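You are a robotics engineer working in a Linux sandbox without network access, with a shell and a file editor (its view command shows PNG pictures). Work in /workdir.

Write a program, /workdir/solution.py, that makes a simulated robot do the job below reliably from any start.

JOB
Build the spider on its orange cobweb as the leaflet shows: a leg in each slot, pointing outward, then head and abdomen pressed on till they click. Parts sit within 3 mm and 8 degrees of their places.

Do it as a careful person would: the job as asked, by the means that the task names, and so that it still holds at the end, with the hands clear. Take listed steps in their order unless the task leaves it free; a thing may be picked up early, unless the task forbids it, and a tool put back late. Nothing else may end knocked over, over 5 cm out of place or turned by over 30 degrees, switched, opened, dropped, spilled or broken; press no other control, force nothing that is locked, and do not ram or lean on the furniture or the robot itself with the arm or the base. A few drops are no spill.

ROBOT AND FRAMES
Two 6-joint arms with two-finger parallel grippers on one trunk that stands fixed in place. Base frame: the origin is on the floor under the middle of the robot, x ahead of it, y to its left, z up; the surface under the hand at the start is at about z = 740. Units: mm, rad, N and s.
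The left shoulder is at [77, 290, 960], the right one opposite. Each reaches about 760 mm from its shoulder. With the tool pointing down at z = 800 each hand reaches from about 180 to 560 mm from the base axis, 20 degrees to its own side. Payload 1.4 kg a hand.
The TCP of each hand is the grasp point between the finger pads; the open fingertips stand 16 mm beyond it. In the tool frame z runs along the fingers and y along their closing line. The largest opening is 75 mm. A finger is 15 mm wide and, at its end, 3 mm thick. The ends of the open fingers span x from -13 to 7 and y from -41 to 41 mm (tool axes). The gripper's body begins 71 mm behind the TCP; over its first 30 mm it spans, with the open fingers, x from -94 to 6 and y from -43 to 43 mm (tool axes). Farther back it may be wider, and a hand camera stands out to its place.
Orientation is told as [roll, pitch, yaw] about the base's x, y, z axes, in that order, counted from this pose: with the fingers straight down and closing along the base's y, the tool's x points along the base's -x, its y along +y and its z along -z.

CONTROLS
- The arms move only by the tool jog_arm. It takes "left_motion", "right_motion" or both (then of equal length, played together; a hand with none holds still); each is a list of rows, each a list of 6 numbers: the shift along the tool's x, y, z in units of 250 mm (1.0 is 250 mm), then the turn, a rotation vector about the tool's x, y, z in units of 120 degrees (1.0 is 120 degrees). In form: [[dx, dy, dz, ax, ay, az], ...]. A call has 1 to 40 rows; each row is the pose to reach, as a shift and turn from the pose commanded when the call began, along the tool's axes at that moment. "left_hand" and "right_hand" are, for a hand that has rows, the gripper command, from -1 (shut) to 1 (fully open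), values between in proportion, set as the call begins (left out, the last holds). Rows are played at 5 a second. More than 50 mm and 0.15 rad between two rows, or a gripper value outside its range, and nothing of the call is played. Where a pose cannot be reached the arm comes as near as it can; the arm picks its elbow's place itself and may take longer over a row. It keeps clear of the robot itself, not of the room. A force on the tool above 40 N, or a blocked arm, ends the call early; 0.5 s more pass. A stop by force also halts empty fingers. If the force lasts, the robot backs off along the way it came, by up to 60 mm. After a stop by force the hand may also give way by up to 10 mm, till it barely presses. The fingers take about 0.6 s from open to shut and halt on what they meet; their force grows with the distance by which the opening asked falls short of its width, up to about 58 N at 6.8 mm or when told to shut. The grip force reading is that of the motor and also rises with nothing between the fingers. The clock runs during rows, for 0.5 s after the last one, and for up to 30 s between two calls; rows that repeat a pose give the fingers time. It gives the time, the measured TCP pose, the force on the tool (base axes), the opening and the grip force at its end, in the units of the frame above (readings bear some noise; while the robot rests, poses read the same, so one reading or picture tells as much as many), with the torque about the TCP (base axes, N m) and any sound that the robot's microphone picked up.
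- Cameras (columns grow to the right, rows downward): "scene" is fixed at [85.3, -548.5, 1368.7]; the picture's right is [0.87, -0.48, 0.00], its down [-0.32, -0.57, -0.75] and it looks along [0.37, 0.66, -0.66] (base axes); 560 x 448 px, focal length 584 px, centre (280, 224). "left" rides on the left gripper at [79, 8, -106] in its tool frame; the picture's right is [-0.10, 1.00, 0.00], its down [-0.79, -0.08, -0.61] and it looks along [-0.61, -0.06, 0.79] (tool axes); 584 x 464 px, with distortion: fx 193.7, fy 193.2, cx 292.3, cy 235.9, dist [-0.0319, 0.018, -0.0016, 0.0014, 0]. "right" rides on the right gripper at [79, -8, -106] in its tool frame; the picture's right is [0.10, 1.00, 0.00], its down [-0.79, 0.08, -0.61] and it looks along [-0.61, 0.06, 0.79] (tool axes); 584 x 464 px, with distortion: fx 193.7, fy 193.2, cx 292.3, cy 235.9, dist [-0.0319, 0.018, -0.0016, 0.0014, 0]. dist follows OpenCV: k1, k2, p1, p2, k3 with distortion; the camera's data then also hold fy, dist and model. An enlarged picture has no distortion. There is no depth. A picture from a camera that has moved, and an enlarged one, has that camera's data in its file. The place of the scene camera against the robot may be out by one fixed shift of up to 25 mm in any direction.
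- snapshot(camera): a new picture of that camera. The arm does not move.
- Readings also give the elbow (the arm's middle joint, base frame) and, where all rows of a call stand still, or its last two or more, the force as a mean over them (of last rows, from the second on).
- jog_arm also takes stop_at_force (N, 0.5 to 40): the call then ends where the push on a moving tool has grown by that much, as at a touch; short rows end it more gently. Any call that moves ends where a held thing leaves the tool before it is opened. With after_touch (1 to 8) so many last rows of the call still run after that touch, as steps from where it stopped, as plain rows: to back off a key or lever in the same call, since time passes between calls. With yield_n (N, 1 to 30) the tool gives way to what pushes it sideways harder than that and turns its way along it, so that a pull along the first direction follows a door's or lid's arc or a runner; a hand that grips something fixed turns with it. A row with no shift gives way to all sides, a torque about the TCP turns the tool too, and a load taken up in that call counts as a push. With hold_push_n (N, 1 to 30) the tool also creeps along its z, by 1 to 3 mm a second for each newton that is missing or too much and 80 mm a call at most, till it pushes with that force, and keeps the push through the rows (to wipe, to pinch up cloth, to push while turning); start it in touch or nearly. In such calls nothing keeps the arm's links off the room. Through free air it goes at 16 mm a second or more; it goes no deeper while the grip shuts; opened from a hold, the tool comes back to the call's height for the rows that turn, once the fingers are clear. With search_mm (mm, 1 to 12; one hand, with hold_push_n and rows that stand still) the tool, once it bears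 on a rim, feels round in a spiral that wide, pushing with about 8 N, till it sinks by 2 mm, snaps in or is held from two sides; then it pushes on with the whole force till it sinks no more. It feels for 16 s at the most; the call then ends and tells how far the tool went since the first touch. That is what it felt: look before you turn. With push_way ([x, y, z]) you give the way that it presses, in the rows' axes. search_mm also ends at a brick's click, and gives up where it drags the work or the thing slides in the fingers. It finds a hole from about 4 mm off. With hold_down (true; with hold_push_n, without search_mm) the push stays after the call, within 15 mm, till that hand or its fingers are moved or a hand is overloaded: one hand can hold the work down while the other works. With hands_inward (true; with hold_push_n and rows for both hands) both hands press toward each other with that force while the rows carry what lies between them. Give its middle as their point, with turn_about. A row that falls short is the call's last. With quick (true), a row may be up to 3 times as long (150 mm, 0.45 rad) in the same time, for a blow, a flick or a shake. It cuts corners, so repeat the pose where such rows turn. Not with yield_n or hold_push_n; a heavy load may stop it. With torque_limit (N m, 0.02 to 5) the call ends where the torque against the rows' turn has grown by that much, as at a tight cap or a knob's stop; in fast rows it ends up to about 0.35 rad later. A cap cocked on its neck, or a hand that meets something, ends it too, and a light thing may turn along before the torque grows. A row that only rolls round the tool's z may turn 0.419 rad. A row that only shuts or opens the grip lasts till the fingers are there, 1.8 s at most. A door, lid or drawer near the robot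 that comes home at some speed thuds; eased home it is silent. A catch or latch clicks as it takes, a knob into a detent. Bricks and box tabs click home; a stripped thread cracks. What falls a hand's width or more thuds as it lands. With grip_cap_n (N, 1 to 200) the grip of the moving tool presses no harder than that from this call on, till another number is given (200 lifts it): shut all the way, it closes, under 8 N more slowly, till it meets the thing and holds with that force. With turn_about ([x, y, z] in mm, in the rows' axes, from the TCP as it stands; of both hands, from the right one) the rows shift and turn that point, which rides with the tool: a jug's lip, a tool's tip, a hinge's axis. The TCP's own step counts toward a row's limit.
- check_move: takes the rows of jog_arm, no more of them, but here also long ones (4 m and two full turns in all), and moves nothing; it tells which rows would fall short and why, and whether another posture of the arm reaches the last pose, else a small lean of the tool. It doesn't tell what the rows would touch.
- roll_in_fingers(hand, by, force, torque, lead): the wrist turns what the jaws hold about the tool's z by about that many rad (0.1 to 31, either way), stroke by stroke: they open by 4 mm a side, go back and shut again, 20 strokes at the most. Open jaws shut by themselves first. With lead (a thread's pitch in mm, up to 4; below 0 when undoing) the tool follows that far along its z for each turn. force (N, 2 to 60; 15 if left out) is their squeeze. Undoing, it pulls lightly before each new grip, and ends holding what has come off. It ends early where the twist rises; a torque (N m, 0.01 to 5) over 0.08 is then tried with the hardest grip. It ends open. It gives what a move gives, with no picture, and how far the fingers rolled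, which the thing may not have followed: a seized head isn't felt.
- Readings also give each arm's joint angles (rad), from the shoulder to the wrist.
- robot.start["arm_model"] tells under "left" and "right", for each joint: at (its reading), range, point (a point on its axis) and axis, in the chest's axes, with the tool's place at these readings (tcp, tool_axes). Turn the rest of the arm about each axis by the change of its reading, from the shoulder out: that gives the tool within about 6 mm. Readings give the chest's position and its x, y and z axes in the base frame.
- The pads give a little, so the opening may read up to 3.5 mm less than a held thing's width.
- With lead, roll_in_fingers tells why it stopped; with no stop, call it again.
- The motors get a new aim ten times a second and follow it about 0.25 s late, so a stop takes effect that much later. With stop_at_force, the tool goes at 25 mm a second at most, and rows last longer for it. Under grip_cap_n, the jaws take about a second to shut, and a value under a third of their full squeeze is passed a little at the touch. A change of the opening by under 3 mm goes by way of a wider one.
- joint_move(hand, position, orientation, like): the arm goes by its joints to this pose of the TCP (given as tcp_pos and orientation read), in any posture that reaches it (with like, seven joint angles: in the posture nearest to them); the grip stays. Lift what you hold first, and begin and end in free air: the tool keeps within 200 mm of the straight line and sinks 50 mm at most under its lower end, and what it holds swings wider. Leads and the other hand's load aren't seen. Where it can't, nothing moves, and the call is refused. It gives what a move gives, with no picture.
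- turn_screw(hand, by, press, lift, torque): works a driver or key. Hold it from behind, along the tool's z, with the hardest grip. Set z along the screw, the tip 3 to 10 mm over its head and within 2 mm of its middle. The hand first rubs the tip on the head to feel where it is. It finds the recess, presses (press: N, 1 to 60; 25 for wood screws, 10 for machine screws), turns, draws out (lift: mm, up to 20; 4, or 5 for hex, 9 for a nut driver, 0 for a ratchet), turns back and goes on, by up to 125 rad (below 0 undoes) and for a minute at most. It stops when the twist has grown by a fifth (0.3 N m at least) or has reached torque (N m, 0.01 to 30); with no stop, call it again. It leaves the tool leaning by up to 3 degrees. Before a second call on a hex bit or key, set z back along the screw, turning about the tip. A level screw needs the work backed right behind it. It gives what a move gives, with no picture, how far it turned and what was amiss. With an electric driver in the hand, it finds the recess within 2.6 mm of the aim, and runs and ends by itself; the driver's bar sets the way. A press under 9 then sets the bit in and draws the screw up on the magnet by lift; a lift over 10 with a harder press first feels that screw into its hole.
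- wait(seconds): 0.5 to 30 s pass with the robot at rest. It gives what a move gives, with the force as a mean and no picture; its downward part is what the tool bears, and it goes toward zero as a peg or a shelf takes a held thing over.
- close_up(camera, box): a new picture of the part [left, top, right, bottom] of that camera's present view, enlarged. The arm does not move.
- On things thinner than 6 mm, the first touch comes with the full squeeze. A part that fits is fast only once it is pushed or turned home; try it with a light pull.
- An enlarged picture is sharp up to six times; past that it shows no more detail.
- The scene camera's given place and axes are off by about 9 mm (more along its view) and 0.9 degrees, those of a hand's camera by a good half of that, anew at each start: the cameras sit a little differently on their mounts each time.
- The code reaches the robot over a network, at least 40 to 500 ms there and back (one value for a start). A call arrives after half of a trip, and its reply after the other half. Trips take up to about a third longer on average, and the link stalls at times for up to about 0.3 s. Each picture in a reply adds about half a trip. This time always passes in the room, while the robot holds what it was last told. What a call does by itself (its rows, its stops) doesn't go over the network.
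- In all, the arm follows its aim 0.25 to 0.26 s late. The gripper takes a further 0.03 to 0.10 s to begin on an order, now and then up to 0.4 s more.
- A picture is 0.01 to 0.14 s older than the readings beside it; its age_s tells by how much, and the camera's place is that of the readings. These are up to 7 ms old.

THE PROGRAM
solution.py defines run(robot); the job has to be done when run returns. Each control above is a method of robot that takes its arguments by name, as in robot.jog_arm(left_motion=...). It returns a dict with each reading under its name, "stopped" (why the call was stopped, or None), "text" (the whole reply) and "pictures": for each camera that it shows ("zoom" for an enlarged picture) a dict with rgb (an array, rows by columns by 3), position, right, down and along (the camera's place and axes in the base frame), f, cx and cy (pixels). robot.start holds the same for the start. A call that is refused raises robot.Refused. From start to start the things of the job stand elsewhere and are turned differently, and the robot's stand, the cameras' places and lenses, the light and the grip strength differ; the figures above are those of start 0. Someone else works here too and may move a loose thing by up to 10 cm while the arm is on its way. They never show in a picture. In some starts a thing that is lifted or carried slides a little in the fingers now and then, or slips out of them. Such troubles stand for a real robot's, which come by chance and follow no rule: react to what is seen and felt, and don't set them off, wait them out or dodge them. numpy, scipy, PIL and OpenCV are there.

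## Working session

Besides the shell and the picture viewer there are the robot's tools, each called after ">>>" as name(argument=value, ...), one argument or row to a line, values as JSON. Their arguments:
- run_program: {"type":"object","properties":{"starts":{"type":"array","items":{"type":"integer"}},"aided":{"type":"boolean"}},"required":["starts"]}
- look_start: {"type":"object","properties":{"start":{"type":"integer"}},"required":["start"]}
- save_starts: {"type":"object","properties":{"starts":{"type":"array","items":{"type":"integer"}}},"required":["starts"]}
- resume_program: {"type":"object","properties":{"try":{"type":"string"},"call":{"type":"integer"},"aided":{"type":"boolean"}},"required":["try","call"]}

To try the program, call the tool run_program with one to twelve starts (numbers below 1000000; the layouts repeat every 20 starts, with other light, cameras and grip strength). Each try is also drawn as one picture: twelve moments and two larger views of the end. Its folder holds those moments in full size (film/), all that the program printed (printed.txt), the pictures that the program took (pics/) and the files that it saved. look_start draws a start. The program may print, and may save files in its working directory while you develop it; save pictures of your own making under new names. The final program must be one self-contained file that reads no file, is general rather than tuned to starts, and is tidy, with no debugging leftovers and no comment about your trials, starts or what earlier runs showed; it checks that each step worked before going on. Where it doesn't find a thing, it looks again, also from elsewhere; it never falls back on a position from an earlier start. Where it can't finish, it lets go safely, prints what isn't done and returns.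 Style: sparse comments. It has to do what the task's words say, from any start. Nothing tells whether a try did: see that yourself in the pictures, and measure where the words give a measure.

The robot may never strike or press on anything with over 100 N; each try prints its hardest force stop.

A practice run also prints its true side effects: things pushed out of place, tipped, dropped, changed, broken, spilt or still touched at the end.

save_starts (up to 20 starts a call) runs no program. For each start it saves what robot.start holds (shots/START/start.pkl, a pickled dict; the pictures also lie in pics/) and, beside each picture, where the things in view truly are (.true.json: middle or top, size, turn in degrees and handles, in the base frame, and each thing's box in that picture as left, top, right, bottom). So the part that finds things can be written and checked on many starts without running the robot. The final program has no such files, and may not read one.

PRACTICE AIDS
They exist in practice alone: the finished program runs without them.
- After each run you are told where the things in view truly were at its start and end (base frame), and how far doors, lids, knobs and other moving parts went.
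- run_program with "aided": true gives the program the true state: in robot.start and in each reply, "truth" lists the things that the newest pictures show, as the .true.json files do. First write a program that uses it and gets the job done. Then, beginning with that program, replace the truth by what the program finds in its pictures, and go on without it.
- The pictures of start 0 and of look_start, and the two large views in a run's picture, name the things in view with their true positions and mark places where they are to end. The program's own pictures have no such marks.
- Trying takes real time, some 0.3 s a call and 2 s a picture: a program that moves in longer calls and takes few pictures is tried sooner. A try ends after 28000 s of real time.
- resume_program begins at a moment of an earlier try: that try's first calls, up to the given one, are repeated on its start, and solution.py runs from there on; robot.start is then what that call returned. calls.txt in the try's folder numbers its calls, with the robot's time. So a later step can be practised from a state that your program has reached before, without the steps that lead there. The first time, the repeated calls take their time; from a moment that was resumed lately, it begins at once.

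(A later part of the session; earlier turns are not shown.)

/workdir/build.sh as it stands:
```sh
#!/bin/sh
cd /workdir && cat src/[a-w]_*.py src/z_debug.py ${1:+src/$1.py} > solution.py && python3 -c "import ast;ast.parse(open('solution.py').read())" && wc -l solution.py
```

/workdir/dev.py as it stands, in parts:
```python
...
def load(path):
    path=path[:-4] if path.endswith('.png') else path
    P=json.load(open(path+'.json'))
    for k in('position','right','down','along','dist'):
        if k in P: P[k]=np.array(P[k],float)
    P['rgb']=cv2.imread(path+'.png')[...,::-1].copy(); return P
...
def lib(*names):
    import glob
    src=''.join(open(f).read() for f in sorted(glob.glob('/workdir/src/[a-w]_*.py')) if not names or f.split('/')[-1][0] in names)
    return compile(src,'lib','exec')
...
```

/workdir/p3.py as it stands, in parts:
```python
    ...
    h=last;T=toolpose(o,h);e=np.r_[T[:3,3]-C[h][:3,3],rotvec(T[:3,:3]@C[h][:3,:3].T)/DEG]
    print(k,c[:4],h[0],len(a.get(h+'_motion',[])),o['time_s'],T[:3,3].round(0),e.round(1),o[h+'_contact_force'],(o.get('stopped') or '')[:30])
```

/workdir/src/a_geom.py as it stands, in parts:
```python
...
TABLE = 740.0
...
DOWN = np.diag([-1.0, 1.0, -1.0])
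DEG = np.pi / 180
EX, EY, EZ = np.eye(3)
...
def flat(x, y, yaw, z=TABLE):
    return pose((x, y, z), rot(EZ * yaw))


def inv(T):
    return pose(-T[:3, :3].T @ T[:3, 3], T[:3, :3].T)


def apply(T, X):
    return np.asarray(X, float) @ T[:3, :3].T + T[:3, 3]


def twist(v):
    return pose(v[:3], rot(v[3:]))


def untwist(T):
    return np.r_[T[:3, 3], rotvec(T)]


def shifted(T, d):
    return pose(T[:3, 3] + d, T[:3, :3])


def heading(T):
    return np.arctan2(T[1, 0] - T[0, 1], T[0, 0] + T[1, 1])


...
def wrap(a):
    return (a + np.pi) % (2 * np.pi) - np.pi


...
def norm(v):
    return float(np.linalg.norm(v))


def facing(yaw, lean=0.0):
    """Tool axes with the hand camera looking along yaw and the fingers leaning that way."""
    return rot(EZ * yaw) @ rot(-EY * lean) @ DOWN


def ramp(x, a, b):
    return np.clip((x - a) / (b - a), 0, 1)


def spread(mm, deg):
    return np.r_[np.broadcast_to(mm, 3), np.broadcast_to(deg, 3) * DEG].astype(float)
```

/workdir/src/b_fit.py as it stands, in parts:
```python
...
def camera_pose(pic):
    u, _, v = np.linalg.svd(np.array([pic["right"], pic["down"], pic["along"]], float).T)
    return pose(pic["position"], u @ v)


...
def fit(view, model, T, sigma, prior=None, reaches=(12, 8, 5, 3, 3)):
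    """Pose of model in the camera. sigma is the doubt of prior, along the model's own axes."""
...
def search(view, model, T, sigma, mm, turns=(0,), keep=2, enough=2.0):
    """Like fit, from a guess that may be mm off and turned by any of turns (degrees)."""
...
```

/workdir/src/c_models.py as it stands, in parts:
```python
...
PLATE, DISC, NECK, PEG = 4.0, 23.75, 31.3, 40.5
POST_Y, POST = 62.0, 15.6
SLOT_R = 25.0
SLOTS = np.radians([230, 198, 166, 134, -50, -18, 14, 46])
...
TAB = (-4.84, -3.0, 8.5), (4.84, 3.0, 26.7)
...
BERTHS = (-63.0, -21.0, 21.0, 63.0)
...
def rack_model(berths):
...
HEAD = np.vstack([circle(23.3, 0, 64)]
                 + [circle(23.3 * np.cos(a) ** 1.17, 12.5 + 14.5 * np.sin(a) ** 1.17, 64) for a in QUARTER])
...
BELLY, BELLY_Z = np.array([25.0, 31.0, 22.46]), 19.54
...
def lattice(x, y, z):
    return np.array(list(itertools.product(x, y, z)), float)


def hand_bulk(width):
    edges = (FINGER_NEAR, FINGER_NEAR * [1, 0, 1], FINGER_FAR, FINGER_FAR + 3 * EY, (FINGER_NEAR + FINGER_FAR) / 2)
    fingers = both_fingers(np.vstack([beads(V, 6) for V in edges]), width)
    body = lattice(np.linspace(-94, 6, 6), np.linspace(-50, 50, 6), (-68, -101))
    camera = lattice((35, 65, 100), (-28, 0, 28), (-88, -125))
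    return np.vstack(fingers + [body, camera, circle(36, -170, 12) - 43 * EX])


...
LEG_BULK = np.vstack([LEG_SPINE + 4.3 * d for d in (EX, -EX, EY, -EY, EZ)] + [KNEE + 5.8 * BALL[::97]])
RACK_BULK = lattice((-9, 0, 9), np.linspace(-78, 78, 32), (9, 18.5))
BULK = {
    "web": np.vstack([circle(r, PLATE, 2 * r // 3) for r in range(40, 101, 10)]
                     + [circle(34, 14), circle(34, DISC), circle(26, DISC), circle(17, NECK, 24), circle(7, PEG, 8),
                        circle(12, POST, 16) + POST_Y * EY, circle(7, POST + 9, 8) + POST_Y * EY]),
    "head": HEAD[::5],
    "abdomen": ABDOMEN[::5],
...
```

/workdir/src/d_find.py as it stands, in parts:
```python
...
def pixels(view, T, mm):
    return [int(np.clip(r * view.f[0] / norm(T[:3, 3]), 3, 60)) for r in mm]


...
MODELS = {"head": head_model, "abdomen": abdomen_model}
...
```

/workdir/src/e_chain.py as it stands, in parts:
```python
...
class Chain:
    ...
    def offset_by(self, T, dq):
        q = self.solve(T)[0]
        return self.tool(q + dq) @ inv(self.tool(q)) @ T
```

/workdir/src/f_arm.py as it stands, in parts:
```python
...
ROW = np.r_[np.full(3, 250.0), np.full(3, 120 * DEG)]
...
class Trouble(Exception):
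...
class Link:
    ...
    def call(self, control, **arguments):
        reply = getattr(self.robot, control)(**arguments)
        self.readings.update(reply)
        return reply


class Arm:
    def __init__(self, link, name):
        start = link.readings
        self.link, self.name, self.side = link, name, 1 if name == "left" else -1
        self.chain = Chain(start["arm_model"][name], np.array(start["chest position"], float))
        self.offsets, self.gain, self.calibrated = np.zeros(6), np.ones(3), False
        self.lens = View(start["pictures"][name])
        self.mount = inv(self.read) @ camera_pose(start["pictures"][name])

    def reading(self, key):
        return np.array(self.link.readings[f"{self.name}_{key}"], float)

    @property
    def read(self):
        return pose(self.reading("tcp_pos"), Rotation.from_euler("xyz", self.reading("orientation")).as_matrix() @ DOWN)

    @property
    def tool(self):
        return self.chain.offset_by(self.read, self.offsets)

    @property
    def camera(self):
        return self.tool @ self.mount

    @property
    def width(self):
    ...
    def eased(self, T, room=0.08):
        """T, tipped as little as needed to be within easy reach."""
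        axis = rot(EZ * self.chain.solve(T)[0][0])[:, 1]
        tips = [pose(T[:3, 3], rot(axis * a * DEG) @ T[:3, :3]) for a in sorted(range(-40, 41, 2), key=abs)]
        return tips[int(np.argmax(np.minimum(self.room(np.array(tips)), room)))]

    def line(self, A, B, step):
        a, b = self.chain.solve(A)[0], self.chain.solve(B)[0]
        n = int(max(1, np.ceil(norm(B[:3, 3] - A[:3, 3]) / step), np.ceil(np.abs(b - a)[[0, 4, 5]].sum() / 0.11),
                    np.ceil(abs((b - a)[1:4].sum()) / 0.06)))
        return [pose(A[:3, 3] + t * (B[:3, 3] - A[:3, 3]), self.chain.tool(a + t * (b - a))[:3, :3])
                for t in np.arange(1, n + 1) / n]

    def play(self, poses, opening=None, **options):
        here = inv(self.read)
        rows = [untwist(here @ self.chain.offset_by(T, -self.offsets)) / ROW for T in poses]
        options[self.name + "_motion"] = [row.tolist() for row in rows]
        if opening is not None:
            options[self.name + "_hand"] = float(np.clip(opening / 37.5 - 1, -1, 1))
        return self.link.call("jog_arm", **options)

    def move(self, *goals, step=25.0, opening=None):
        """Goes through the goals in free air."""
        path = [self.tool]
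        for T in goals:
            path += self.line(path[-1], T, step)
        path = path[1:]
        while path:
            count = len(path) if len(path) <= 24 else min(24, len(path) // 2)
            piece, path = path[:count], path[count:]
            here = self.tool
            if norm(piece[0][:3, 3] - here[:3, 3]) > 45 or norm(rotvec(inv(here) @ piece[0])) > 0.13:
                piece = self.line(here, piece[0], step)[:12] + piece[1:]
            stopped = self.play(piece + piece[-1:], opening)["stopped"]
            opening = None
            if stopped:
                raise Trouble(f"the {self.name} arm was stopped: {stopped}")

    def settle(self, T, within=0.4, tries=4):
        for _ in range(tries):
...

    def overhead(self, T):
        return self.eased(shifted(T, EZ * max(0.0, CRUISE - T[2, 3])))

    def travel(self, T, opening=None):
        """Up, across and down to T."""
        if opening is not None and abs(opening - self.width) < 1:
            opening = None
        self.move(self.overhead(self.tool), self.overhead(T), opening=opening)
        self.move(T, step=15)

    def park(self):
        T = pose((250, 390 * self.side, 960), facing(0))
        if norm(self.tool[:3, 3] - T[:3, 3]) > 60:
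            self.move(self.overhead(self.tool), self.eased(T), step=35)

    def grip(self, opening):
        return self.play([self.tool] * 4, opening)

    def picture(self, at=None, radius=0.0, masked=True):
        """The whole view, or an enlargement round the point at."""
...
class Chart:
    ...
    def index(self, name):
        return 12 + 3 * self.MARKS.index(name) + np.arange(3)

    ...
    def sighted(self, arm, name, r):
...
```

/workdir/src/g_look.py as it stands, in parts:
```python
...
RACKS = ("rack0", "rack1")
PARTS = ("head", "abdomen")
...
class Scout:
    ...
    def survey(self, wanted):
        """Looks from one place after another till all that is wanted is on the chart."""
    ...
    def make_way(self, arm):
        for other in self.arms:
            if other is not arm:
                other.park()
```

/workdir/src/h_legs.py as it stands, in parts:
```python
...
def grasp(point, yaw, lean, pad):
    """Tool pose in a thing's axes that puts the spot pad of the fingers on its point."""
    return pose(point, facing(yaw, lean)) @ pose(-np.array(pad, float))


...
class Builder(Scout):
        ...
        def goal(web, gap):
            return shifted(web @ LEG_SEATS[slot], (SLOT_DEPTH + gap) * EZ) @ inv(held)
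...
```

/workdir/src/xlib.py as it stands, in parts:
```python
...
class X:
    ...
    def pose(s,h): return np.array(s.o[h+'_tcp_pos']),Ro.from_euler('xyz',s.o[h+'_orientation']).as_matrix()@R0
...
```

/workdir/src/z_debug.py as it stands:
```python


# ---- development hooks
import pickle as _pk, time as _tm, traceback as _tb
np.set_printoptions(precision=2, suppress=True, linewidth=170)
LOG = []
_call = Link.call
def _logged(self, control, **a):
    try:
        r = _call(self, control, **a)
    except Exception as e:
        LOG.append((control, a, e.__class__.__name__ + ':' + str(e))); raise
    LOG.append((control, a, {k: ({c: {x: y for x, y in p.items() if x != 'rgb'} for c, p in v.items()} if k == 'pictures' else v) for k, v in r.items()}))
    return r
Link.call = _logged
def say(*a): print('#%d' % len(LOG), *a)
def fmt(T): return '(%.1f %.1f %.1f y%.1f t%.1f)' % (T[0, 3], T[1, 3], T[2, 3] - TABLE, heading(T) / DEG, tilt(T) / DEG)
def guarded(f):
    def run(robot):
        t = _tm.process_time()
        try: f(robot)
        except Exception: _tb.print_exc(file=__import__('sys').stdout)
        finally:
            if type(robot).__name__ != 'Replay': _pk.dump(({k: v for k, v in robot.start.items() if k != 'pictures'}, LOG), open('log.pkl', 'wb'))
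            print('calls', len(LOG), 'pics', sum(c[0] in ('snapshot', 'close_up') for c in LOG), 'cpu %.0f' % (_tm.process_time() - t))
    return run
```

```bash
cd /workdir; python3 - <<'E'
s=open('src/f_arm.py').read()
s=s.replace('''        self.mount = inv(self.read) @ camera_pose(start["pictures"][name])
''','''        self.mount = inv(self.read) @ camera_pose(start["pictures"][name])
        self.command = self.read
''')
s=s.replace('''    @property
    def camera(self):''','''    @property
    def aim(self):
        return self.chain.offset_by(self.command, self.offsets)

    @property
    def camera(self):''')
a=s.index('    def play(');b=s.index('    def overhead(')
s=s[:a]+'''    def play(self, poses, opening=None, **options):
        poses = [self.chain.offset_by(T, -self.offsets) for T in poses]
        options[self.name + "_motion"] = [(untwist(inv(self.command) @ T) / ROW).tolist() for T in poses]
        if opening is not None:
            options[self.name + "_hand"] = float(np.clip(opening / 37.5 - 1, -1, 1))
        reply = self.link.call("jog_arm", **options)
        lag = untwist(inv(poses[-1]) @ self.read)
        lost = reply["stopped"] or "hold_push_n" in options or norm(lag / spread(6, 2.5)) > 1
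        self.command = self.read if lost else poses[-1] @ twist(0.25 * lag)
        return reply

    def move(self, *goals, step=25.0, opening=None):
        """Goes through the goals in free air."""
        path = [self.aim]
        for T in goals:
            path += self.line(path[-1], T, step)
        path = path[1:]
        while path:
            piece, path = path[:30], path[30:]
            piece = self.line(self.aim, piece[0], 45)[:9] + piece[1:]
            stopped = self.play(piece + piece[-1:], opening)["stopped"]
            opening = None
            if stopped:
                raise Trouble(f"the {self.name} arm was stopped: {stopped}")

'''+s[b:]
s=s.replace('''        self.move(self.overhead(self.tool), self.overhead(T), opening=opening)
''','''        self.move(self.overhead(self.aim), self.overhead(T), opening=opening)
''')
s=s.replace("self.move(self.overhead(self.tool), self.eased(T), step=35)","self.move(self.overhead(self.aim), self.eased(T), step=35)")
s=s.replace("return self.play([self.tool] * 4, opening)","return self.play([self.aim] * 4, opening)")
open('src/f_arm.py','w').write(s)
E
git init -q . 2>/dev/null; printf 'runs\nshots\npics\nstart0\n__pycache__\n' > .gitignore
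mv src/h_legs.py src/old_legs.py
cat > src/h_plan.py <<'E'


# ---------------------------------------------------------------- choosing grasps and places

def grasps(point, pad, yaws, leans):
    """Tool poses in a thing's axes that put the spot pad of the fingers on its point."""
    return np.array([pose(point, facing(yaw * DEG, lean * DEG)) @ pose(-np.array(pad, float))
                     for yaw in yaws for lean in leans])


ROUND = range(0, 360, 15)
GRASPS = {
    "leg": grasps((6, 0, 30), (1, 0, 16), (0,), range(-20, 26, 5)),
    "web": grasps((0, 0, 28.3), (3, 0, 13.5), ROUND, (0, 8, 16, 24, 32)),
    "head": grasps((0, 0, 11.5), (1, 0, 9), ROUND, (-20, -10, 0, 10, 20, 30, 40)),
    "abdomen": grasps((0, 0, BELLY_Z), (0, 0, 6), (90, 270), range(-30, 46, 5)),
}
WIDTH = {"leg": 8.0, "web": 34.4, "head": 46.6, "abdomen": 50.0}
SEATS = {"head": pose(NECK * EZ), "abdomen": pose((0, POST_Y, POST))}
LEG_SEATS = np.array([flat(0, 0, a, PLATE) @ pose(SLOT_R * EX) for a in SLOTS])
PLATFORM = np.array([185.0, 860.0])
GOOD, FAIR = 0.8, 0.35


def lean_of(G):
    return np.arccos(np.clip(-G[..., 2, 2], -1, 1))


class Space:
    """What a hand has to keep clear of: the kit, the table, the robot's platform and all beyond the work area."""

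    def __init__(self, clouds, area):
        self.tree, self.area = cKDTree(np.vstack(clouds)), area

    def gap(self, X):
        x, y, z = X[..., 0], X[..., 1], X[..., 2] - TABLE
        (_, right), (back, left) = self.area
        d = np.minimum.reduce([z + 6, np.maximum(x - PLATFORM[0], z + TABLE - PLATFORM[1]),
                               0.88 * (back + 20 - x) + 0.47 * z,
                               np.maximum(np.minimum(left - y, y - right) + 60, z - 62)])
        low = z < 95
        d[low] = np.minimum(d[low], self.tree.query(X[low], distance_upper_bound=20)[0])
        return d.min(-1)


class Planner(Scout):
    def __init__(self, robot):
        super().__init__(robot)
        self.filled, self.fitted, self.area = [], [], None

    def cloud(self, name, T=None, finished=False):
        if name in RACKS:
            X = [RACK_BULK] + [LEG_BULK + y * EY for y in ([] if finished else self.racked[name])]
        else:
            X = [BULK[name]]
        if name == "web":
            X += [apply(LEG_SEATS[s], LEG_BULK) for s in (range(8) if finished else self.filled)]
            X += [apply(SEATS[n], BULK[n]) for n in self.fitted]
        return apply(self.things[name] if T is None else T, np.vstack(X))

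    def space(self, *left_out, extra=()):
        X = np.vstack([self.cloud(n)[:, :2] for n in self.things] + ([] if self.area is None else [self.area]))
        self.area = np.array([X.min(0), X.max(0)])
        return Space([self.cloud(n) for n in self.things if n not in left_out] + list(extra), self.area)

    def ease(self, W):
        """From 0 to 1 for each arm: how well it reaches the poses W and just above them."""
        room = [np.minimum(arm.room(W), arm.room(shifted(W, 30 * EZ)) + 0.04) for arm in self.arms]
        return np.clip(np.array(room) / 0.16, 0, 1) - lean_of(W) * 0.3

    def clearance(self, W, space, opening):
        X = hand_bulk(opening) @ W[:, :3, :3].swapaxes(1, 2) + W[:, None, :3, 3]
        return np.clip(space.gap(X) / 8, 0, 1)

    def merit(self, name, T, space, play):
        """For each arm and grasp: how well it holds the thing at T, with the fingers opened by play."""
        W = T @ GRASPS[name]
        ease = self.ease(W)
        some = ease.max(0) > 0
        ease[:, some] = np.minimum(ease[:, some], self.clearance(W[some], space, WIDTH[name] + play))
        return ease

    def seat_gaps(self, name):
        """Clearance of each grasp of head or abdomen among the legs."""
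        W = SEATS[name] @ GRASPS[name]
        X = [BULK["web"]] + [apply(S, LEG_BULK) for S in LEG_SEATS] + [apply(SEATS["head"], HEAD)] * (name != "head")
        gap = cKDTree(np.vstack(X)).query(hand_bulk(WIDTH[name] + 6) @ W[:, :3, :3].swapaxes(1, 2) + W[:, None, :3, 3])
        return np.clip(gap[0].min(1) / 8, 0, 1)
E
cat > k5.py <<'E'
from dev import *
exec(lib('a','b','c','d','e','f','g','h'))
for n,yaws in (('head',24),('abdomen',2)):
    print(n);print((Planner.seat_gaps(None,n)*8).reshape(yaws,-1).round(1))
for s in range(4):
    X=np.vstack([BULK['web']]+[apply(S,LEG_BULK) for k,S in enumerate(LEG_SEATS) if k!=s]);W=LEG_SEATS[s]@GRASPS['leg']
    print(s,cKDTree(X).query(hand_bulk(14)@W[:,:3,:3].swapaxes(1,2)+W[:,None,:3,3])[0].min(1))
for n in GRASPS:
    W=GRASPS[n];X=hand_bulk(WIDTH[n])@W[:,:3,:3].swapaxes(1,2)+W[:,None,:3,3];print(n,X[...,2].min(1)[:16],len(X[0]))
E
python3 k5.py
```

```text
head
[[1.4 2.7 6.9 8.  8.  8.  3.4]
 [0.6 1.6 4.2 5.8 6.6 6.6 5.1]
 [0.6 1.1 1.6 2.7 3.5 3.7 3.2]
 [0.6 1.8 3.2 2.4 1.2 1.  0.8]
 [1.6 1.7 1.4 2.3 3.1 3.3 3.4]
 [1.1 1.9 3.2 3.4 1.9 0.7 0.6]
 [1.5 2.6 2.  2.4 2.9 3.3 3.9]
 [1.  1.8 3.2 3.4 1.9 0.7 0.6]
 [1.6 1.7 1.4 2.3 3.1 3.3 3.4]
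 [0.6 1.6 3.2 2.4 1.2 1.  0.8]
 [0.6 1.1 1.6 2.7 3.5 3.7 3.2]
 [0.6 1.8 4.2 5.8 6.6 6.6 4.9]
 [1.4 2.7 6.9 8.  8.  8.  3.7]
 [1.3 1.9 5.2 6.2 7.  6.6 4.5]
 [1.5 2.1 1.5 1.4 2.1 2.5 2.2]
 [1.1 2.5 3.2 3.4 2.8 1.3 0.6]
 [1.4 1.3 1.4 2.  2.9 2.9 3. ]
 [1.2 3.3 3.2 3.2 3.2 2.3 0.8]
 [0.9 1.2 1.9 2.9 3.5 3.7 3.2]
 [1.2 3.4 3.2 3.2 3.2 2.3 0.8]
 [1.4 1.3 1.4 2.  2.9 2.9 3. ]
 [1.1 2.4 3.2 3.4 2.8 1.3 0.6]
 [1.5 2.1 1.5 1.4 2.1 2.5 2.2]
 [1.  1.8 5.2 6.2 7.  6.6 4.5]]
abdomen
[[8.  8.  8.  8.  8.  8.  8.  6.7 4.6 2.8 0.9 1.1 1.4 2.5 2.2 1.2]
 [1.5 0.9 1.2 1.4 0.7 0.7 1.1 0.8 1.6 1.7 1.1 2.  4.3 6.5 8.  8. ]]
0 [5.77 5.76 5.74 5.68 5.49 5.18 4.87 4.58 4.3  4.04]
1 [5.77 5.76 5.74 5.68 5.49 5.18 4.87 4.58 4.3  4.04]
2 [5.77 5.76 5.74 5.68 5.49 5.18 4.87 4.58 4.3  4.04]
3 [5.77 5.76 5.74 5.68 5.49 5.18 4.87 4.58 4.3  4.04]
leg [29.82 30.37 30.91 30.84 30.34 29.83 29.33 28.83 28.34 27.86] 304
web [26.14 25.63 25.18 24.78 24.45 26.14 25.63 25.18 24.78 24.45 26.14 25.63 25.18 24.78 24.45 26.14] 304
head [4.75 5.51 4.84 3.93 3.26 2.83 2.67 4.75 5.51 4.84 3.93 3.26 2.83 2.67 4.75 5.51] 304
abdomen [10.13 10.18 10.31 10.51 10.77 10.51  9.88  9.32  8.85  8.45  8.14  7.91  7.77  7.73  7.77  7.9 ] 304
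```

```bash
cd /workdir; python3 - <<'E'
s=open('src/h_plan.py').read()
a=s.index('    def clearance(')
s=s[:a]+'''    def merit(self, name, T, space, play, wanted=1.0):
        """For each arm and grasp: how well it holds the thing at T, with the fingers opened by play."""
        W = T @ GRASPS[name]
        merit = np.minimum(self.ease(W), wanted)
        some = merit.max(0) > 0.1
        merit[:, some] = np.minimum(merit[:, some], roomy(space.gap(hand_at(W[some], WIDTH[name] + play))))
        return merit

    def seat_merit(self, name, web):
        some = SEAT_ROOM[name] > 0.1
        merit = np.zeros((2, len(some)))
        merit[:, some] = np.minimum(self.ease(web @ SEATS[name] @ GRASPS[name][some]), SEAT_ROOM[name][some])
        return merit

    def leg_plan(self, web):
        """For each empty slot: merit, slot, rack, berth, arm and grasp."""
        legs = [(rack, y) for rack in RACKS for y in self.racked[rack]]
        slots = [s for s in range(8) if s not in self.filled]
        if not legs or not slots:
            return []
        take = self.ease(np.array([self.things[rack] @ pose(y * EY) @ GRASPS["leg"] for rack, y in legs]))
        put = self.ease(web @ LEG_SEATS[slots][:, None] @ GRASPS["leg"])
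        M = np.minimum(put[:, :, None], take[:, None]).transpose(1, 2, 0, 3)
        plan = []
        for i, j in zip(*linear_sum_assignment((1.2 - M.max((2, 3))) ** 4)):
            arm, G = self.best("leg", M[i, j])
            plan.append((M[i, j].max(), slots[i], *legs[j], arm, G))
        return plan

    def best(self, name, merit):
        a, g = np.unravel_index(np.argmax(merit), merit.shape)
        return self.arms[a], GRASPS[name][g]

    def worth(self, web):
        """How well the rest of the spider can be built with the stand at web."""
        return min([step[0] for step in self.leg_plan(web)]
                   + [self.seat_merit(n, web).max() for n in PARTS if n not in self.fitted])

    def lane(self, goal):
        A = self.things["web"]
        return np.linspace(A[:3, 3], goal[:3, 3], 12)

    def in_lane(self, name, goal):
        return name in self.things and cKDTree(self.lane(goal)[:, :2]).query(self.cloud(name)[:, :2])[0].min() < 110

    def stand_place(self):
        """The nearest good place for the stand."""
        web = self.things["web"]
        best, score = web, self.worth(web)
        if score > 0.5:
            return web
        racks = cKDTree(np.vstack([self.cloud(n, finished=True)[:, :2] for n in RACKS]))
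        take = self.merit("web", web, self.space("web", *PARTS, extra=[self.legs_on(web)]), 16)
        for dx, dy, turn in sorted(lattice(range(-210, 151, 10), range(-80, 81, 10), range(-105, 106, 15)), key=norm):
            T = flat(web[0, 3] + dx, web[1, 3] + dy, heading(web) + turn * DEG)
            cost = 0.1 + norm([dx, dy, turn]) / 500
            if GOOD - cost < score:
                break
            gaps = racks.query(self.lane(T)[:, :2])[0]
            if gaps[-1] < 112 or gaps.min() < min(108, gaps[0] - 1) or T[0, 3] < self.area[0, 0] + 60:
                continue
            cost += 0.08 * sum(self.in_lane(n, T) for n in PARTS)
            if min(self.seat_merit("abdomen", T).max(), GOOD) - cost > score:
                value = min(self.worth(T), np.minimum(take, self.ease(T @ GRASPS["web"])).max(), GOOD) - cost
                if value > score:
                    best, score = T, value
        return best

    def legs_on(self, web):
        return np.vstack([apply(web @ LEG_SEATS[s], LEG_BULK) for s in self.filled] + [np.zeros((1, 3))])

    def parking(self, name, web):
        """A free place for head or abdomen, from which it can go straight onto the stand at web."""
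        here = self.things[name]
        now, later = self.space(name), self.space(name, "web", extra=[self.cloud("web", web, True)])
        take, seat = self.merit(name, here, now, 16), self.seat_merit(name, web)
        (x0, y0), (x1, y1) = self.area + [[25], [-25]]
        spots = lattice(np.arange(x0, x1, 15), np.arange(y0, y1, 15), (TABLE + 10,))
        free = np.minimum(now.tree.query(spots)[0], cKDTree(self.lane(web)).query(spots)[0] - 100)
        costs = np.linalg.norm(spots - here[:3, 3], axis=1) / 2500 + 0.3 * ramp(free, 75, 45)
        best, score = None, 0.0
        for k in [k for k in np.argsort(costs) if free[k] > 45][:250]:
            for turn in range(0, 360, 20):
                T, cost = flat(*spots[k, :2], heading(here) + turn * DEG), costs[k] + abs(wrap(turn * DEG)) / 60
                ease = self.ease(T @ GRASPS[name])
                if min(np.minimum(take, ease).max(), np.minimum(seat, ease).max(), GOOD) - cost > score:
                    value = min(self.merit(name, T, now, 12, take).max(), self.merit(name, T, later, 16, seat).max(), GOOD)
                    if value - cost > score:
                        best, score = T, value - cost
        if best is None:
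            raise Trouble(f"found no free place for the {name}")
        return best
'''
s=s.replace('''class Space:''','''def hand_at(W, opening):
    return hand_bulk(opening) @ W[:, :3, :3].swapaxes(1, 2) + W[:, None, :3, 3]


def roomy(gap):
    return ramp(gap, 2.5, 8)


def room_on_stand(name):
    others = [BULK["web"]] + [apply(S, LEG_BULK) for S in LEG_SEATS] + [apply(SEATS["head"], HEAD)] * (name != "head")
    return roomy(cKDTree(np.vstack(others)).query(hand_at(SEATS[name] @ GRASPS[name], WIDTH[name] + 6))[0].min(1))


SEAT_ROOM = {name: room_on_stand(name) for name in PARTS}


class Space:''')
open('src/h_plan.py','w').write(s)
E
cat > k6.py <<'E'
from dev import *
import pickle,time,sys
exec(lib('a','b','c','d','e','f','g','h'))
def truth(s):
    D={}
    for c in ('scene','left','right'):
        for t in json.load(open(f'/workdir/shots/{s}/pics/000_{c}.true.json'))['things']:
            D.setdefault(t['name'],set()).add((t['centre'][0],t['centre'][1],t['yaw']))
    L=sorted(D['spider leg']);ys=sorted({l[1] for l in L});x0=L[0][0]
    th={n:flat(*list(D[k])[0][:2],list(D[k])[0][2]*DEG) for n,k in (('web','cobweb stand'),('head','spider head'),('abdomen','spider abdomen'))}
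    th['rack0']=flat(x0+63,ys[1]-30,90*DEG);th['rack1']=flat(x0+63,ys[0]+30,-90*DEG);return th
def mk(s):
    class R: start=pickle.load(open(f'shots/{s}/start.pkl','rb'))
    p=Planner(R);p.things.update(truth(s));p.racked={r:list(BERTHS) for r in RACKS};return p
f=lambda T:'(%.0f %.0f %.0f)'%(T[0,3],T[1,3],heading(T)/DEG)
if __name__=='__main__':
  for s in range(20):
    p=mk(s);t=time.time();w=p.things['web'];g=p.stand_place();o=[s,f(w),'%.2f'%p.worth(w)]
    if g is not w:
        o+=['->',f(g),'%.2f'%p.worth(g)]
        for n in PARTS:
            if p.in_lane(n,g): T=p.parking(n,g);o+=[n[:4],f(p.things[n]),f(T)];p.things[n]=T
        o+=['carry %.2f'%np.minimum(p.merit('web',w,p.space('web'),16),p.merit('web',g,p.space('web'),12)).max()]
        p.things['web']=g
    p.filled=list(range(8));p.racked={r:[] for r in RACKS}
    for n in PARTS:
        m=p.merit(n,p.things[n],p.space(n),16,p.seat_merit(n,g)).max();o+=[n[0]+'%.2f'%m]
        if m<FAIR:
            try: T=p.parking(n,g);o+=['regrasp',f(p.things[n]),f(T)];p.things[n]=T;o+=['%.2f'%p.merit(n,p.things[n],p.space(n),16,p.seat_merit(n,g)).max()]
            except Trouble as e:o+=[e]
        del p.things[n];p.fitted.append(n)
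    print(*o,'%.1fs'%(time.time()-t))
E
python3 k6.py
```

```text
Traceback (most recent call last):
  File "/workdir/k6.py", line 18, in <module>
    p=mk(s);t=time.time();w=p.things['web'];g=p.stand_place();o=[s,f(w),'%.2f'%p.worth(w)]
                                              ~~~~~~~~~~~~~^^
  File "lib", line 1185, in stand_place
  File "lib", line 1172, in worth
  File "lib", line 1157, in leg_plan
  File "lib", line 1134, in ease
  File "lib", line 56, in shifted
ValueError: operands could not be broadcast together with shapes (3,4,4) (3,) 
```

```bash
cd /workdir; python3 - <<'E'
s=open('src/a_geom.py').read()
s=s.replace('''    return pose(T[:3, 3] + d, T[:3, :3])''','''    return pose(d) @ T''')
open('src/a_geom.py','w').write(s)
E
python3 k6.py
```

```text
0 (388 -3 -93) 0.77 h0.74 a0.00 regrasp (223 -85 91) (262 -114 171) 0.77 4.8s
1 (449 -23 -85) 0.00 -> (429 -33 -115) 0.88 carry 1.00 h0.00 regrasp (603 5 117) (594 -111 137) 0.75 a0.00 regrasp (282 -8 138) (294 84 78) 0.83 5.2s
2 (380 -22 -92) 0.95 h0.09 regrasp (217 -222 11) (249 -220 71) 0.46 a0.00 regrasp (552 -10 122) (549 -85 -178) 0.95 5.8s
3 (519 -20 89) -0.00 -> (489 0 89) 0.78 carry 0.92 h0.90 a0.76 1.4s
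4 (519 -22 -86) 0.00 -> (419 -32 -116) 0.87 head (373 24 -95) (349 129 -95) abdo (352 -88 -47) (349 -201 -47) carry 0.92 h0.95 a1.00 9.3s
5 (423 80 87) 0.02 -> (363 100 42) 0.79 carry 1.00 h0.80 a0.42 3.6s
6 (502 -20 -87) 0.00 -> (412 -30 -102) 0.82 head (336 -21 -61) (338 -201 -61) carry 1.00 h0.95 a0.00 regrasp (357 156 -131) (337 144 -131) 0.82 7.6s
7 (525 -34 91) -0.00 -> (455 -4 91) 0.79 carry 0.92 h0.95 a0.67 4.7s
8 (550 30 1) -0.00 -> (420 40 1) 0.80 abdo (378 30 116) (331 193 136) carry 0.87 h0.18 regrasp (329 -214 174) (328 -212 114) 0.95 a0.92 18.6s
9 (490 -26 -86) 0.00 -> (420 -26 -116) 0.82 abdo (320 -13 -134) (317 -171 -134) carry 1.00 h0.84 a1.00 4.5s
10 (527 -19 13) -0.00 -> (447 -9 73) 0.83 head (350 -29 -42) (347 135 -42) carry 0.87 h0.80 a0.90 11.0s
11 (490 49 -92) 0.00 -> (420 49 -77) 0.83 carry 1.00 h0.18 regrasp (332 225 127) (338 209 87) 0.95 a0.77 3.0s
12 (370 23 -91) 0.92 h0.95 a0.77 0.0s
13 (481 -24 -97) 0.00 -> (431 -24 -112) 0.77 carry 1.00 h0.31 regrasp (316 47 72) (318 114 72) 0.95 a0.77 2.0s
14 (501 50 -89) -0.00 -> (431 20 -74) 0.69 carry 1.00 h0.95 a0.69 7.2s
15 (476 -7 -87) 0.00 -> (416 -37 -102) 0.81 abdo (318 -40 169) (293 -171 -171) carry 1.00 h0.43 a0.81 6.4s
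16 (526 36 10) -0.00 -> (456 16 70) 0.71 carry 0.92 h0.21 regrasp (342 85 58) (313 119 58) 0.95 a0.97 15.3s
17 (388 0 -90) 0.77 h0.07 regrasp (232 93 -40) (249 -112 -80) 0.82 a0.00 regrasp (525 -197 156) (519 -97 -164) 0.77 6.2s
18 (444 23 -101) 0.00 -> (424 33 -71) 0.80 carry 1.00 h0.80 a0.00 regrasp (276 -4 -135) (259 -31 -175) 0.80 1.7s
19 (453 34 -93) 0.08 -> (413 34 -78) 0.86 carry 1.00 h0.68 a0.00 regrasp (319 -181 -54) (306 -153 -54) 0.88 3.1s
```

```bash
cd /workdir; cat > k7.py <<'E'
exec(open('k6.py').read().split('if __name__')[0])
for pt,pad in (((0,0,BELLY_Z),(0,0,6)),((0,0,BELLY_Z),(2,0,10)),((0,0,BELLY_Z),(3.5,0,11)),((0,2,BELLY_Z),(3,0,10))):
    GRASPS['abdomen']=grasps(pt,pad,(90,270),range(-30,46,5));print(pt,pad);print(room_on_stand('abdomen').reshape(2,-1))
GRASPS['abdomen']=grasps((0,0,BELLY_Z),(2,0,10),(90,270),range(-30,46,5));SEAT_ROOM['abdomen']=room_on_stand('abdomen')
for s in range(20):
    p=mk(s);w=p.things['web'];print(s,f(w),np.sort([x[0] for x in p.leg_plan(w)]),[p.seat_merit(n,w).max().round(2) for n in PARTS])
E
python3 k7.py
```

```text
(0, 0, 19.54) (0, 0, 6)
[[1.   1.   1.   1.   1.   1.   1.   0.77 0.39 0.06 0.   0.   0.   0.01 0.   0.  ]
 [0.   0.   0.   0.   0.   0.   0.   0.   0.   0.   0.   0.   0.32 0.74 1.   1.  ]]
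(0, 0, 19.54) (2, 0, 10)
[[1.   1.   1.   1.   1.   1.   1.   1.   0.88 0.49 0.08 0.   0.   0.   0.   0.  ]
 [0.   0.   0.   0.   0.   0.   0.   0.01 0.   0.   0.   0.13 0.49 0.88 1.   1.  ]]
(0, 0, 19.54) (3.5, 0, 11)
[[1.   1.   1.   1.   1.   1.   1.   1.   1.   0.72 0.32 0.   0.   0.   0.   0.  ]
 [0.   0.   0.   0.   0.   0.   0.   0.   0.   0.   0.   0.02 0.43 0.85 1.   1.  ]]
(0, 2, 19.54) (3, 0, 10)
[[1.   1.   1.   1.   1.   1.   1.   1.   1.   0.93 0.49 0.05 0.   0.   0.   0.02]
 [0.   0.   0.   0.   0.   0.   0.   0.04 0.   0.   0.   0.29 0.64 1.   1.   1.  ]]
0 (388 -3 -93) [0.95 0.96 0.98 1.   1.   1.   1.   1.  ] [np.float64(0.95), np.float64(0.97)]
1 (449 -23 -85) [0.87 0.9  0.92 1.   1.   1.   1.   1.  ] [np.float64(0.95), np.float64(0.49)]
2 (380 -22 -92) [0.95 0.96 0.97 0.98 1.   1.   1.   1.  ] [np.float64(0.95), np.float64(1.0)]
3 (519 -20 89) [-0.   -0.    0.16  0.38  0.62  0.73  0.8   0.87] [np.float64(0.84), np.float64(0.82)]
4 (519 -22 -86) [0.   0.   0.   0.23 0.51 0.61 0.92 1.  ] [np.float64(0.84), np.float64(0.0)]
5 (423 80 87) [0.02 0.03 0.9  0.92 0.97 1.   1.   1.  ] [np.float64(0.95), np.float64(0.82)]
6 (502 -20 -87) [0.   0.   0.44 0.59 0.82 0.97 1.   1.  ] [np.float64(0.9), np.float64(0.0)]
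7 (525 -34 91) [-0.   -0.   -0.    0.31  0.39  0.44  0.51  0.96] [np.float64(0.84), np.float64(0.82)]
8 (550 30 1) [-0.   -0.    0.    0.    0.    0.    0.26  0.34] [np.float64(0.84), np.float64(0.97)]
9 (490 -26 -86) [0.   0.06 0.45 0.92 0.92 0.97 1.   1.  ] [np.float64(0.95), np.float64(0.0)]
10 (527 -19 13) [-0.    0.    0.02  0.29  0.45  0.51  0.89  0.97] [np.float64(0.9), np.float64(0.82)]
11 (490 49 -92) [0.   0.   0.87 0.95 0.95 0.97 1.   1.  ] [np.float64(0.95), np.float64(0.0)]
12 (370 23 -91) [0.92 0.92 0.95 1.   1.   1.   1.   1.  ] [np.float64(0.95), np.float64(1.0)]
13 (481 -24 -97) [0.07 0.45 0.92 0.97 0.97 1.   1.   1.  ] [np.float64(0.95), np.float64(0.0)]
14 (501 50 -89) [-0.   -0.    0.82  0.87  0.92  0.92  1.    1.  ] [np.float64(0.95), np.float64(0.0)]
15 (476 -7 -87) [0.45 0.64 0.92 0.92 0.97 1.   1.   1.  ] [np.float64(0.95), np.float64(0.0)]
16 (526 36 10) [-0.   -0.    0.    0.    0.66  0.8   0.87  0.87] [np.float64(0.9), np.float64(0.82)]
17 (388 0 -90) [0.95 0.96 0.97 1.   1.   1.   1.   1.  ] [np.float64(0.95), np.float64(0.97)]
18 (444 23 -101) [0.87 0.92 0.95 0.97 0.98 1.   1.   1.  ] [np.float64(0.95), np.float64(0.49)]
19 (453 34 -93) [0.45 0.92 0.95 1.   1.   1.   1.   1.  ] [np.float64(0.95), np.float64(0.49)]
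```

```bash
cd /workdir; sed -i 's/grasps((0, 0, BELLY_Z), (0, 0, 6), (90, 270)/grasps((0, 0, BELLY_Z), (2.5, 0, 9), (90, 270)/' src/h_plan.py
cat > src/i_build.py <<'E'


# ---------------------------------------------------------------- handling

SLOT_DEPTH = DISC - PLATE - TAB[0][2]
PEG_DEPTH = PEG - NECK


class Again(Trouble):
    """Things are not as planned; the chart has been put right."""


class Builder(Planner):
    def model(self, name):
        return rack_model(self.racked[name]) if name in RACKS else MODELS.get(name, web_and_slots)

    def locate(self, arm, view, name, mm):
        """Where a charted thing is in this view, or None."""
        T, model = inv(arm.camera) @ self.things[name], self.model(name)
        sigma = spread((8, 8, 3), (0.7, 0.7, 8)) if name in PARTS else spread(8, 1.5)
        r = search(view, model, T, sigma, mm, enough=0.6)
        if name in PARTS:
            r = fit(view, model, r.T, sigma, T, pixels(view, T, (3, 2, 1, 0, 0)))
        say(name, '%.2f %d' % (r.share, r.hits), untwist(inv(T) @ r.T) / spread(1, 1))
        if r.share < 0.3:
            return None
        seen = arm.camera @ r.T
        if name in PARTS:
            self.chart.put(name, seen)
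        else:
            self.chart.sighted(arm, name, r)
        return seen

    def see(self, arm, name, at, radius, mm):
        self.view = arm.picture(at, radius)
        T = self.locate(arm, self.view, name, mm)
        if T is None:
            raise Trouble(f"lost sight of the {name}")
        return T

    def in_hand(self, arm, model, held, sigma, mm):
        T = inv(arm.mount) @ held
        r = search(self.view, model, T, sigma, mm)
        say('in hand', '%.2f %d' % (r.share, r.hits), untwist(inv(T) @ r.T) / spread(1, 1))
        return arm.mount @ r.T

    def push(self, arm, force, rows=3, **options):
        way = (inv(arm.aim)[:3, :3] @ -EZ).tolist()
        t, z = self.link.readings["time_s"], arm.tool
        o = arm.play([arm.aim] * rows, hold_push_n=force, push_way=way, **options)
        say('push', '%.1fs' % (o["time_s"] - t), (arm.tool - z)[:3, 3], arm.reading("contact_force"), extra(o))
        return o

    def take_leg(self, arm, rack, y, G):
        leg = self.things[rack] @ pose(y * EY)
        arm.travel(shifted(leg @ G, 50 * EZ), 26)
        leg = self.see(arm, rack, apply(leg, (8, -y / 3, 22)), 85, 14) @ pose(y * EY)
        arm.move(shifted(leg @ G, 42 * EZ), leg @ G, step=10)
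        arm.grip(0)
        held = inv(arm.tool) @ self.see(arm, rack, apply(leg, (8, 0, 22)), 60, 4) @ pose(y * EY)
        say('held', untwist(G @ held) / spread(1, 1), arm.width)
        arm.move(shifted(arm.aim, 25 * EZ), step=6)
        self.racked[rack].remove(y)
        return inv(G) @ twist(untwist(G @ held) * [1, 0, 1, 0, 1, 0])

    def insert_leg(self, arm, slot, held, bias):
        def goal(web, gap):
            return shifted(web @ LEG_SEATS[slot] @ pose(bias), (SLOT_DEPTH + gap) * EZ) @ inv(held)

        def error(web):
            return untwist(inv(web @ LEG_SEATS[slot]) @ arm.tool @ held) / spread(1, 1)

        arm.travel(goal(self.things["web"], 36))
        web = self.see(arm, "web", apply(arm.tool @ held, (0, 0, 8)), 70, 14)
        held = self.in_hand(arm, leg_model, held, spread((2, 0.6, 2), (0.7, 4, 0.7)), 3)
        arm.move(goal(web, 6), step=8)
        web = self.see(arm, "web", apply(arm.tool @ held, (0, 0, 8)), 50, 4)
        arm.move(goal(web, 2), step=4)
        say('above', error(web))
        self.push(arm, 8, search_mm=3)
        say('down', error(web))
        arm.grip(14)
        arm.move(shifted(arm.aim, 45 * EZ), step=8)
        self.view = arm.picture(apply(web @ LEG_SEATS[slot], (15, 0, 30)), 70)
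        web2 = self.locate(arm, self.view, "web", 5)
        say('stand moved', untwist(inv(web) @ web2) / spread(1, 1))
        self.in_hand(arm, leg_model, inv(arm.tool) @ web2 @ LEG_SEATS[slot], spread((1, 1, 5), 4), 5)
        self.filled.append(slot)

    def take(self, arm, name, G):
        T = self.things[name]
        radius = 100 if name == "web" else 50
        arm.travel(shifted(T @ G, 50 * EZ), WIDTH[name] + 16)
        T = self.see(arm, name, apply(T, 15 * EZ), radius, 16)
        arm.move(shifted(T @ G, 40 * EZ), T @ G, step=10)
        arm.grip(0)
        held = inv(arm.tool) @ self.see(arm, name, apply(T, 15 * EZ), radius, 5)
        say('held', untwist(G @ held) / spread(1, 1), arm.width)
        return held

    def carry(self, name, goal):
        space = self.space(name, extra=[self.legs_on(self.things["web"])])
        arm, G = self.best(name, self.merit(name, goal, space, 12, self.merit(name, self.things[name], space, 16)))
        say('CARRY', name, arm.name, fmt(self.things[name]), fmt(goal), fmt(G @ pose(R=DOWN)))
        self.make_way(arm)
        held = self.take(arm, name, G)
        if name == "web":
            arm.move(shifted(arm.aim, 7 * EZ), shifted(goal @ inv(held), 7 * EZ), step=10)
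        else:
            arm.travel(shifted(goal @ inv(held), 8 * EZ))
        o = arm.play(arm.line(arm.aim, shifted(goal @ inv(held), -4 * EZ), 2), stop_at_force=12)
        say('set down', fmt(arm.tool @ held), o["stopped"])
        self.chart.put(name, arm.tool @ held)
        arm.grip(WIDTH[name] + 12)
        arm.move(shifted(arm.aim, 50 * EZ), step=10)
        self.see(arm, name, apply(goal, 15 * EZ), 100 if name == "web" else 50, 8)

    def arrange(self):
        goal = self.stand_place()
        if goal is not self.things["web"]:
            for name in PARTS:
                if self.in_lane(name, goal):
                    self.carry(name, self.parking(name, goal))
            self.carry("web", goal)

    def add_part(self, name):
        for _ in range(2):
            web = self.things["web"]
            merit = self.merit(name, self.things[name], self.space(name), 16, self.seat_merit(name, web))
            if merit.max() > FAIR:
                break
            self.carry(name, self.parking(name, web))
        arm, G = self.best(name, merit)
        say('PART', name, arm.name, fmt(G @ pose(R=DOWN)))
        self.make_way(arm)
        held = self.take(arm, name, G)
        del self.things[name]

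        def goal(web, gap):
            return shifted(web @ SEATS[name], (PEG_DEPTH + gap) * EZ) @ inv(held)

        def error(web):
            return untwist(inv(web @ SEATS[name]) @ arm.tool @ held) / spread(1, 1)

        arm.travel(goal(web, 40))
        web = self.see(arm, "web", apply(arm.tool @ held, (0, 0, -10)), 80, 14)
        held = self.in_hand(arm, MODELS[name], held, spread(1.5, 3), 4)
        arm.move(goal(web, 6), step=8)
        web = self.see(arm, "web", apply(arm.tool @ held, (0, 0, 0)), 70, 4)
        self.in_hand(arm, MODELS[name], held, spread(1.5, 3), 4)
        arm.move(goal(web, 2), step=4)
        say('above', error(web))
        self.push(arm, 25, search_mm=4)
        say('down', error(web))
        web = self.see(arm, "web", apply(arm.tool @ held, (0, 0, 0)), 70, 4)
        held = self.in_hand(arm, MODELS[name], held, spread(1.5, 3), 4)
        say('seen', error(web))
        arm.grip(WIDTH[name] + 6)
        arm.move(shifted(arm.aim, 50 * EZ), step=8)
        web = self.see(arm, "web", apply(web @ SEATS[name], (0, 0, 0)), 70, 4)
        self.in_hand(arm, MODELS[name], inv(arm.tool) @ web @ SEATS[name], spread(3, 4), 6)
        self.fitted.append(name)
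E
cat >> src/z_debug.py <<'E'
def extra(o): return ' | '.join(l[:230] for l in o['text'].split('\n') if l.strip() and not l.startswith(('left_', 'right_', 'chest', 'time_s')))
E
cat > src/x4.py <<'E'
@guarded
def run(robot):
    j = Builder(robot)
    j.survey(("web",) + RACKS + PARTS)
    j.arrange()
    for bias in ((0, 0, 0), (2, 0, 0), (0, -2, 0), (-1.8, 1.8, 0)):
        m, slot, rack, y, arm, G = min(j.leg_plan(j.things["web"]), key=lambda s: s[1])
        say('LEG', arm.name, y, slot, '%.2f' % m, lean_of(G) / DEG, bias)
        j.make_way(arm)
        j.insert_leg(arm, slot, j.take_leg(arm, rack, y, G), np.array(bias))
    for n in PARTS: j.add_part(n)
E
./build.sh x4; git add -A >/dev/null; git commit -qm wip
```

```text
1428 solution.pybash: git: command not found
bash: git: command not found
```

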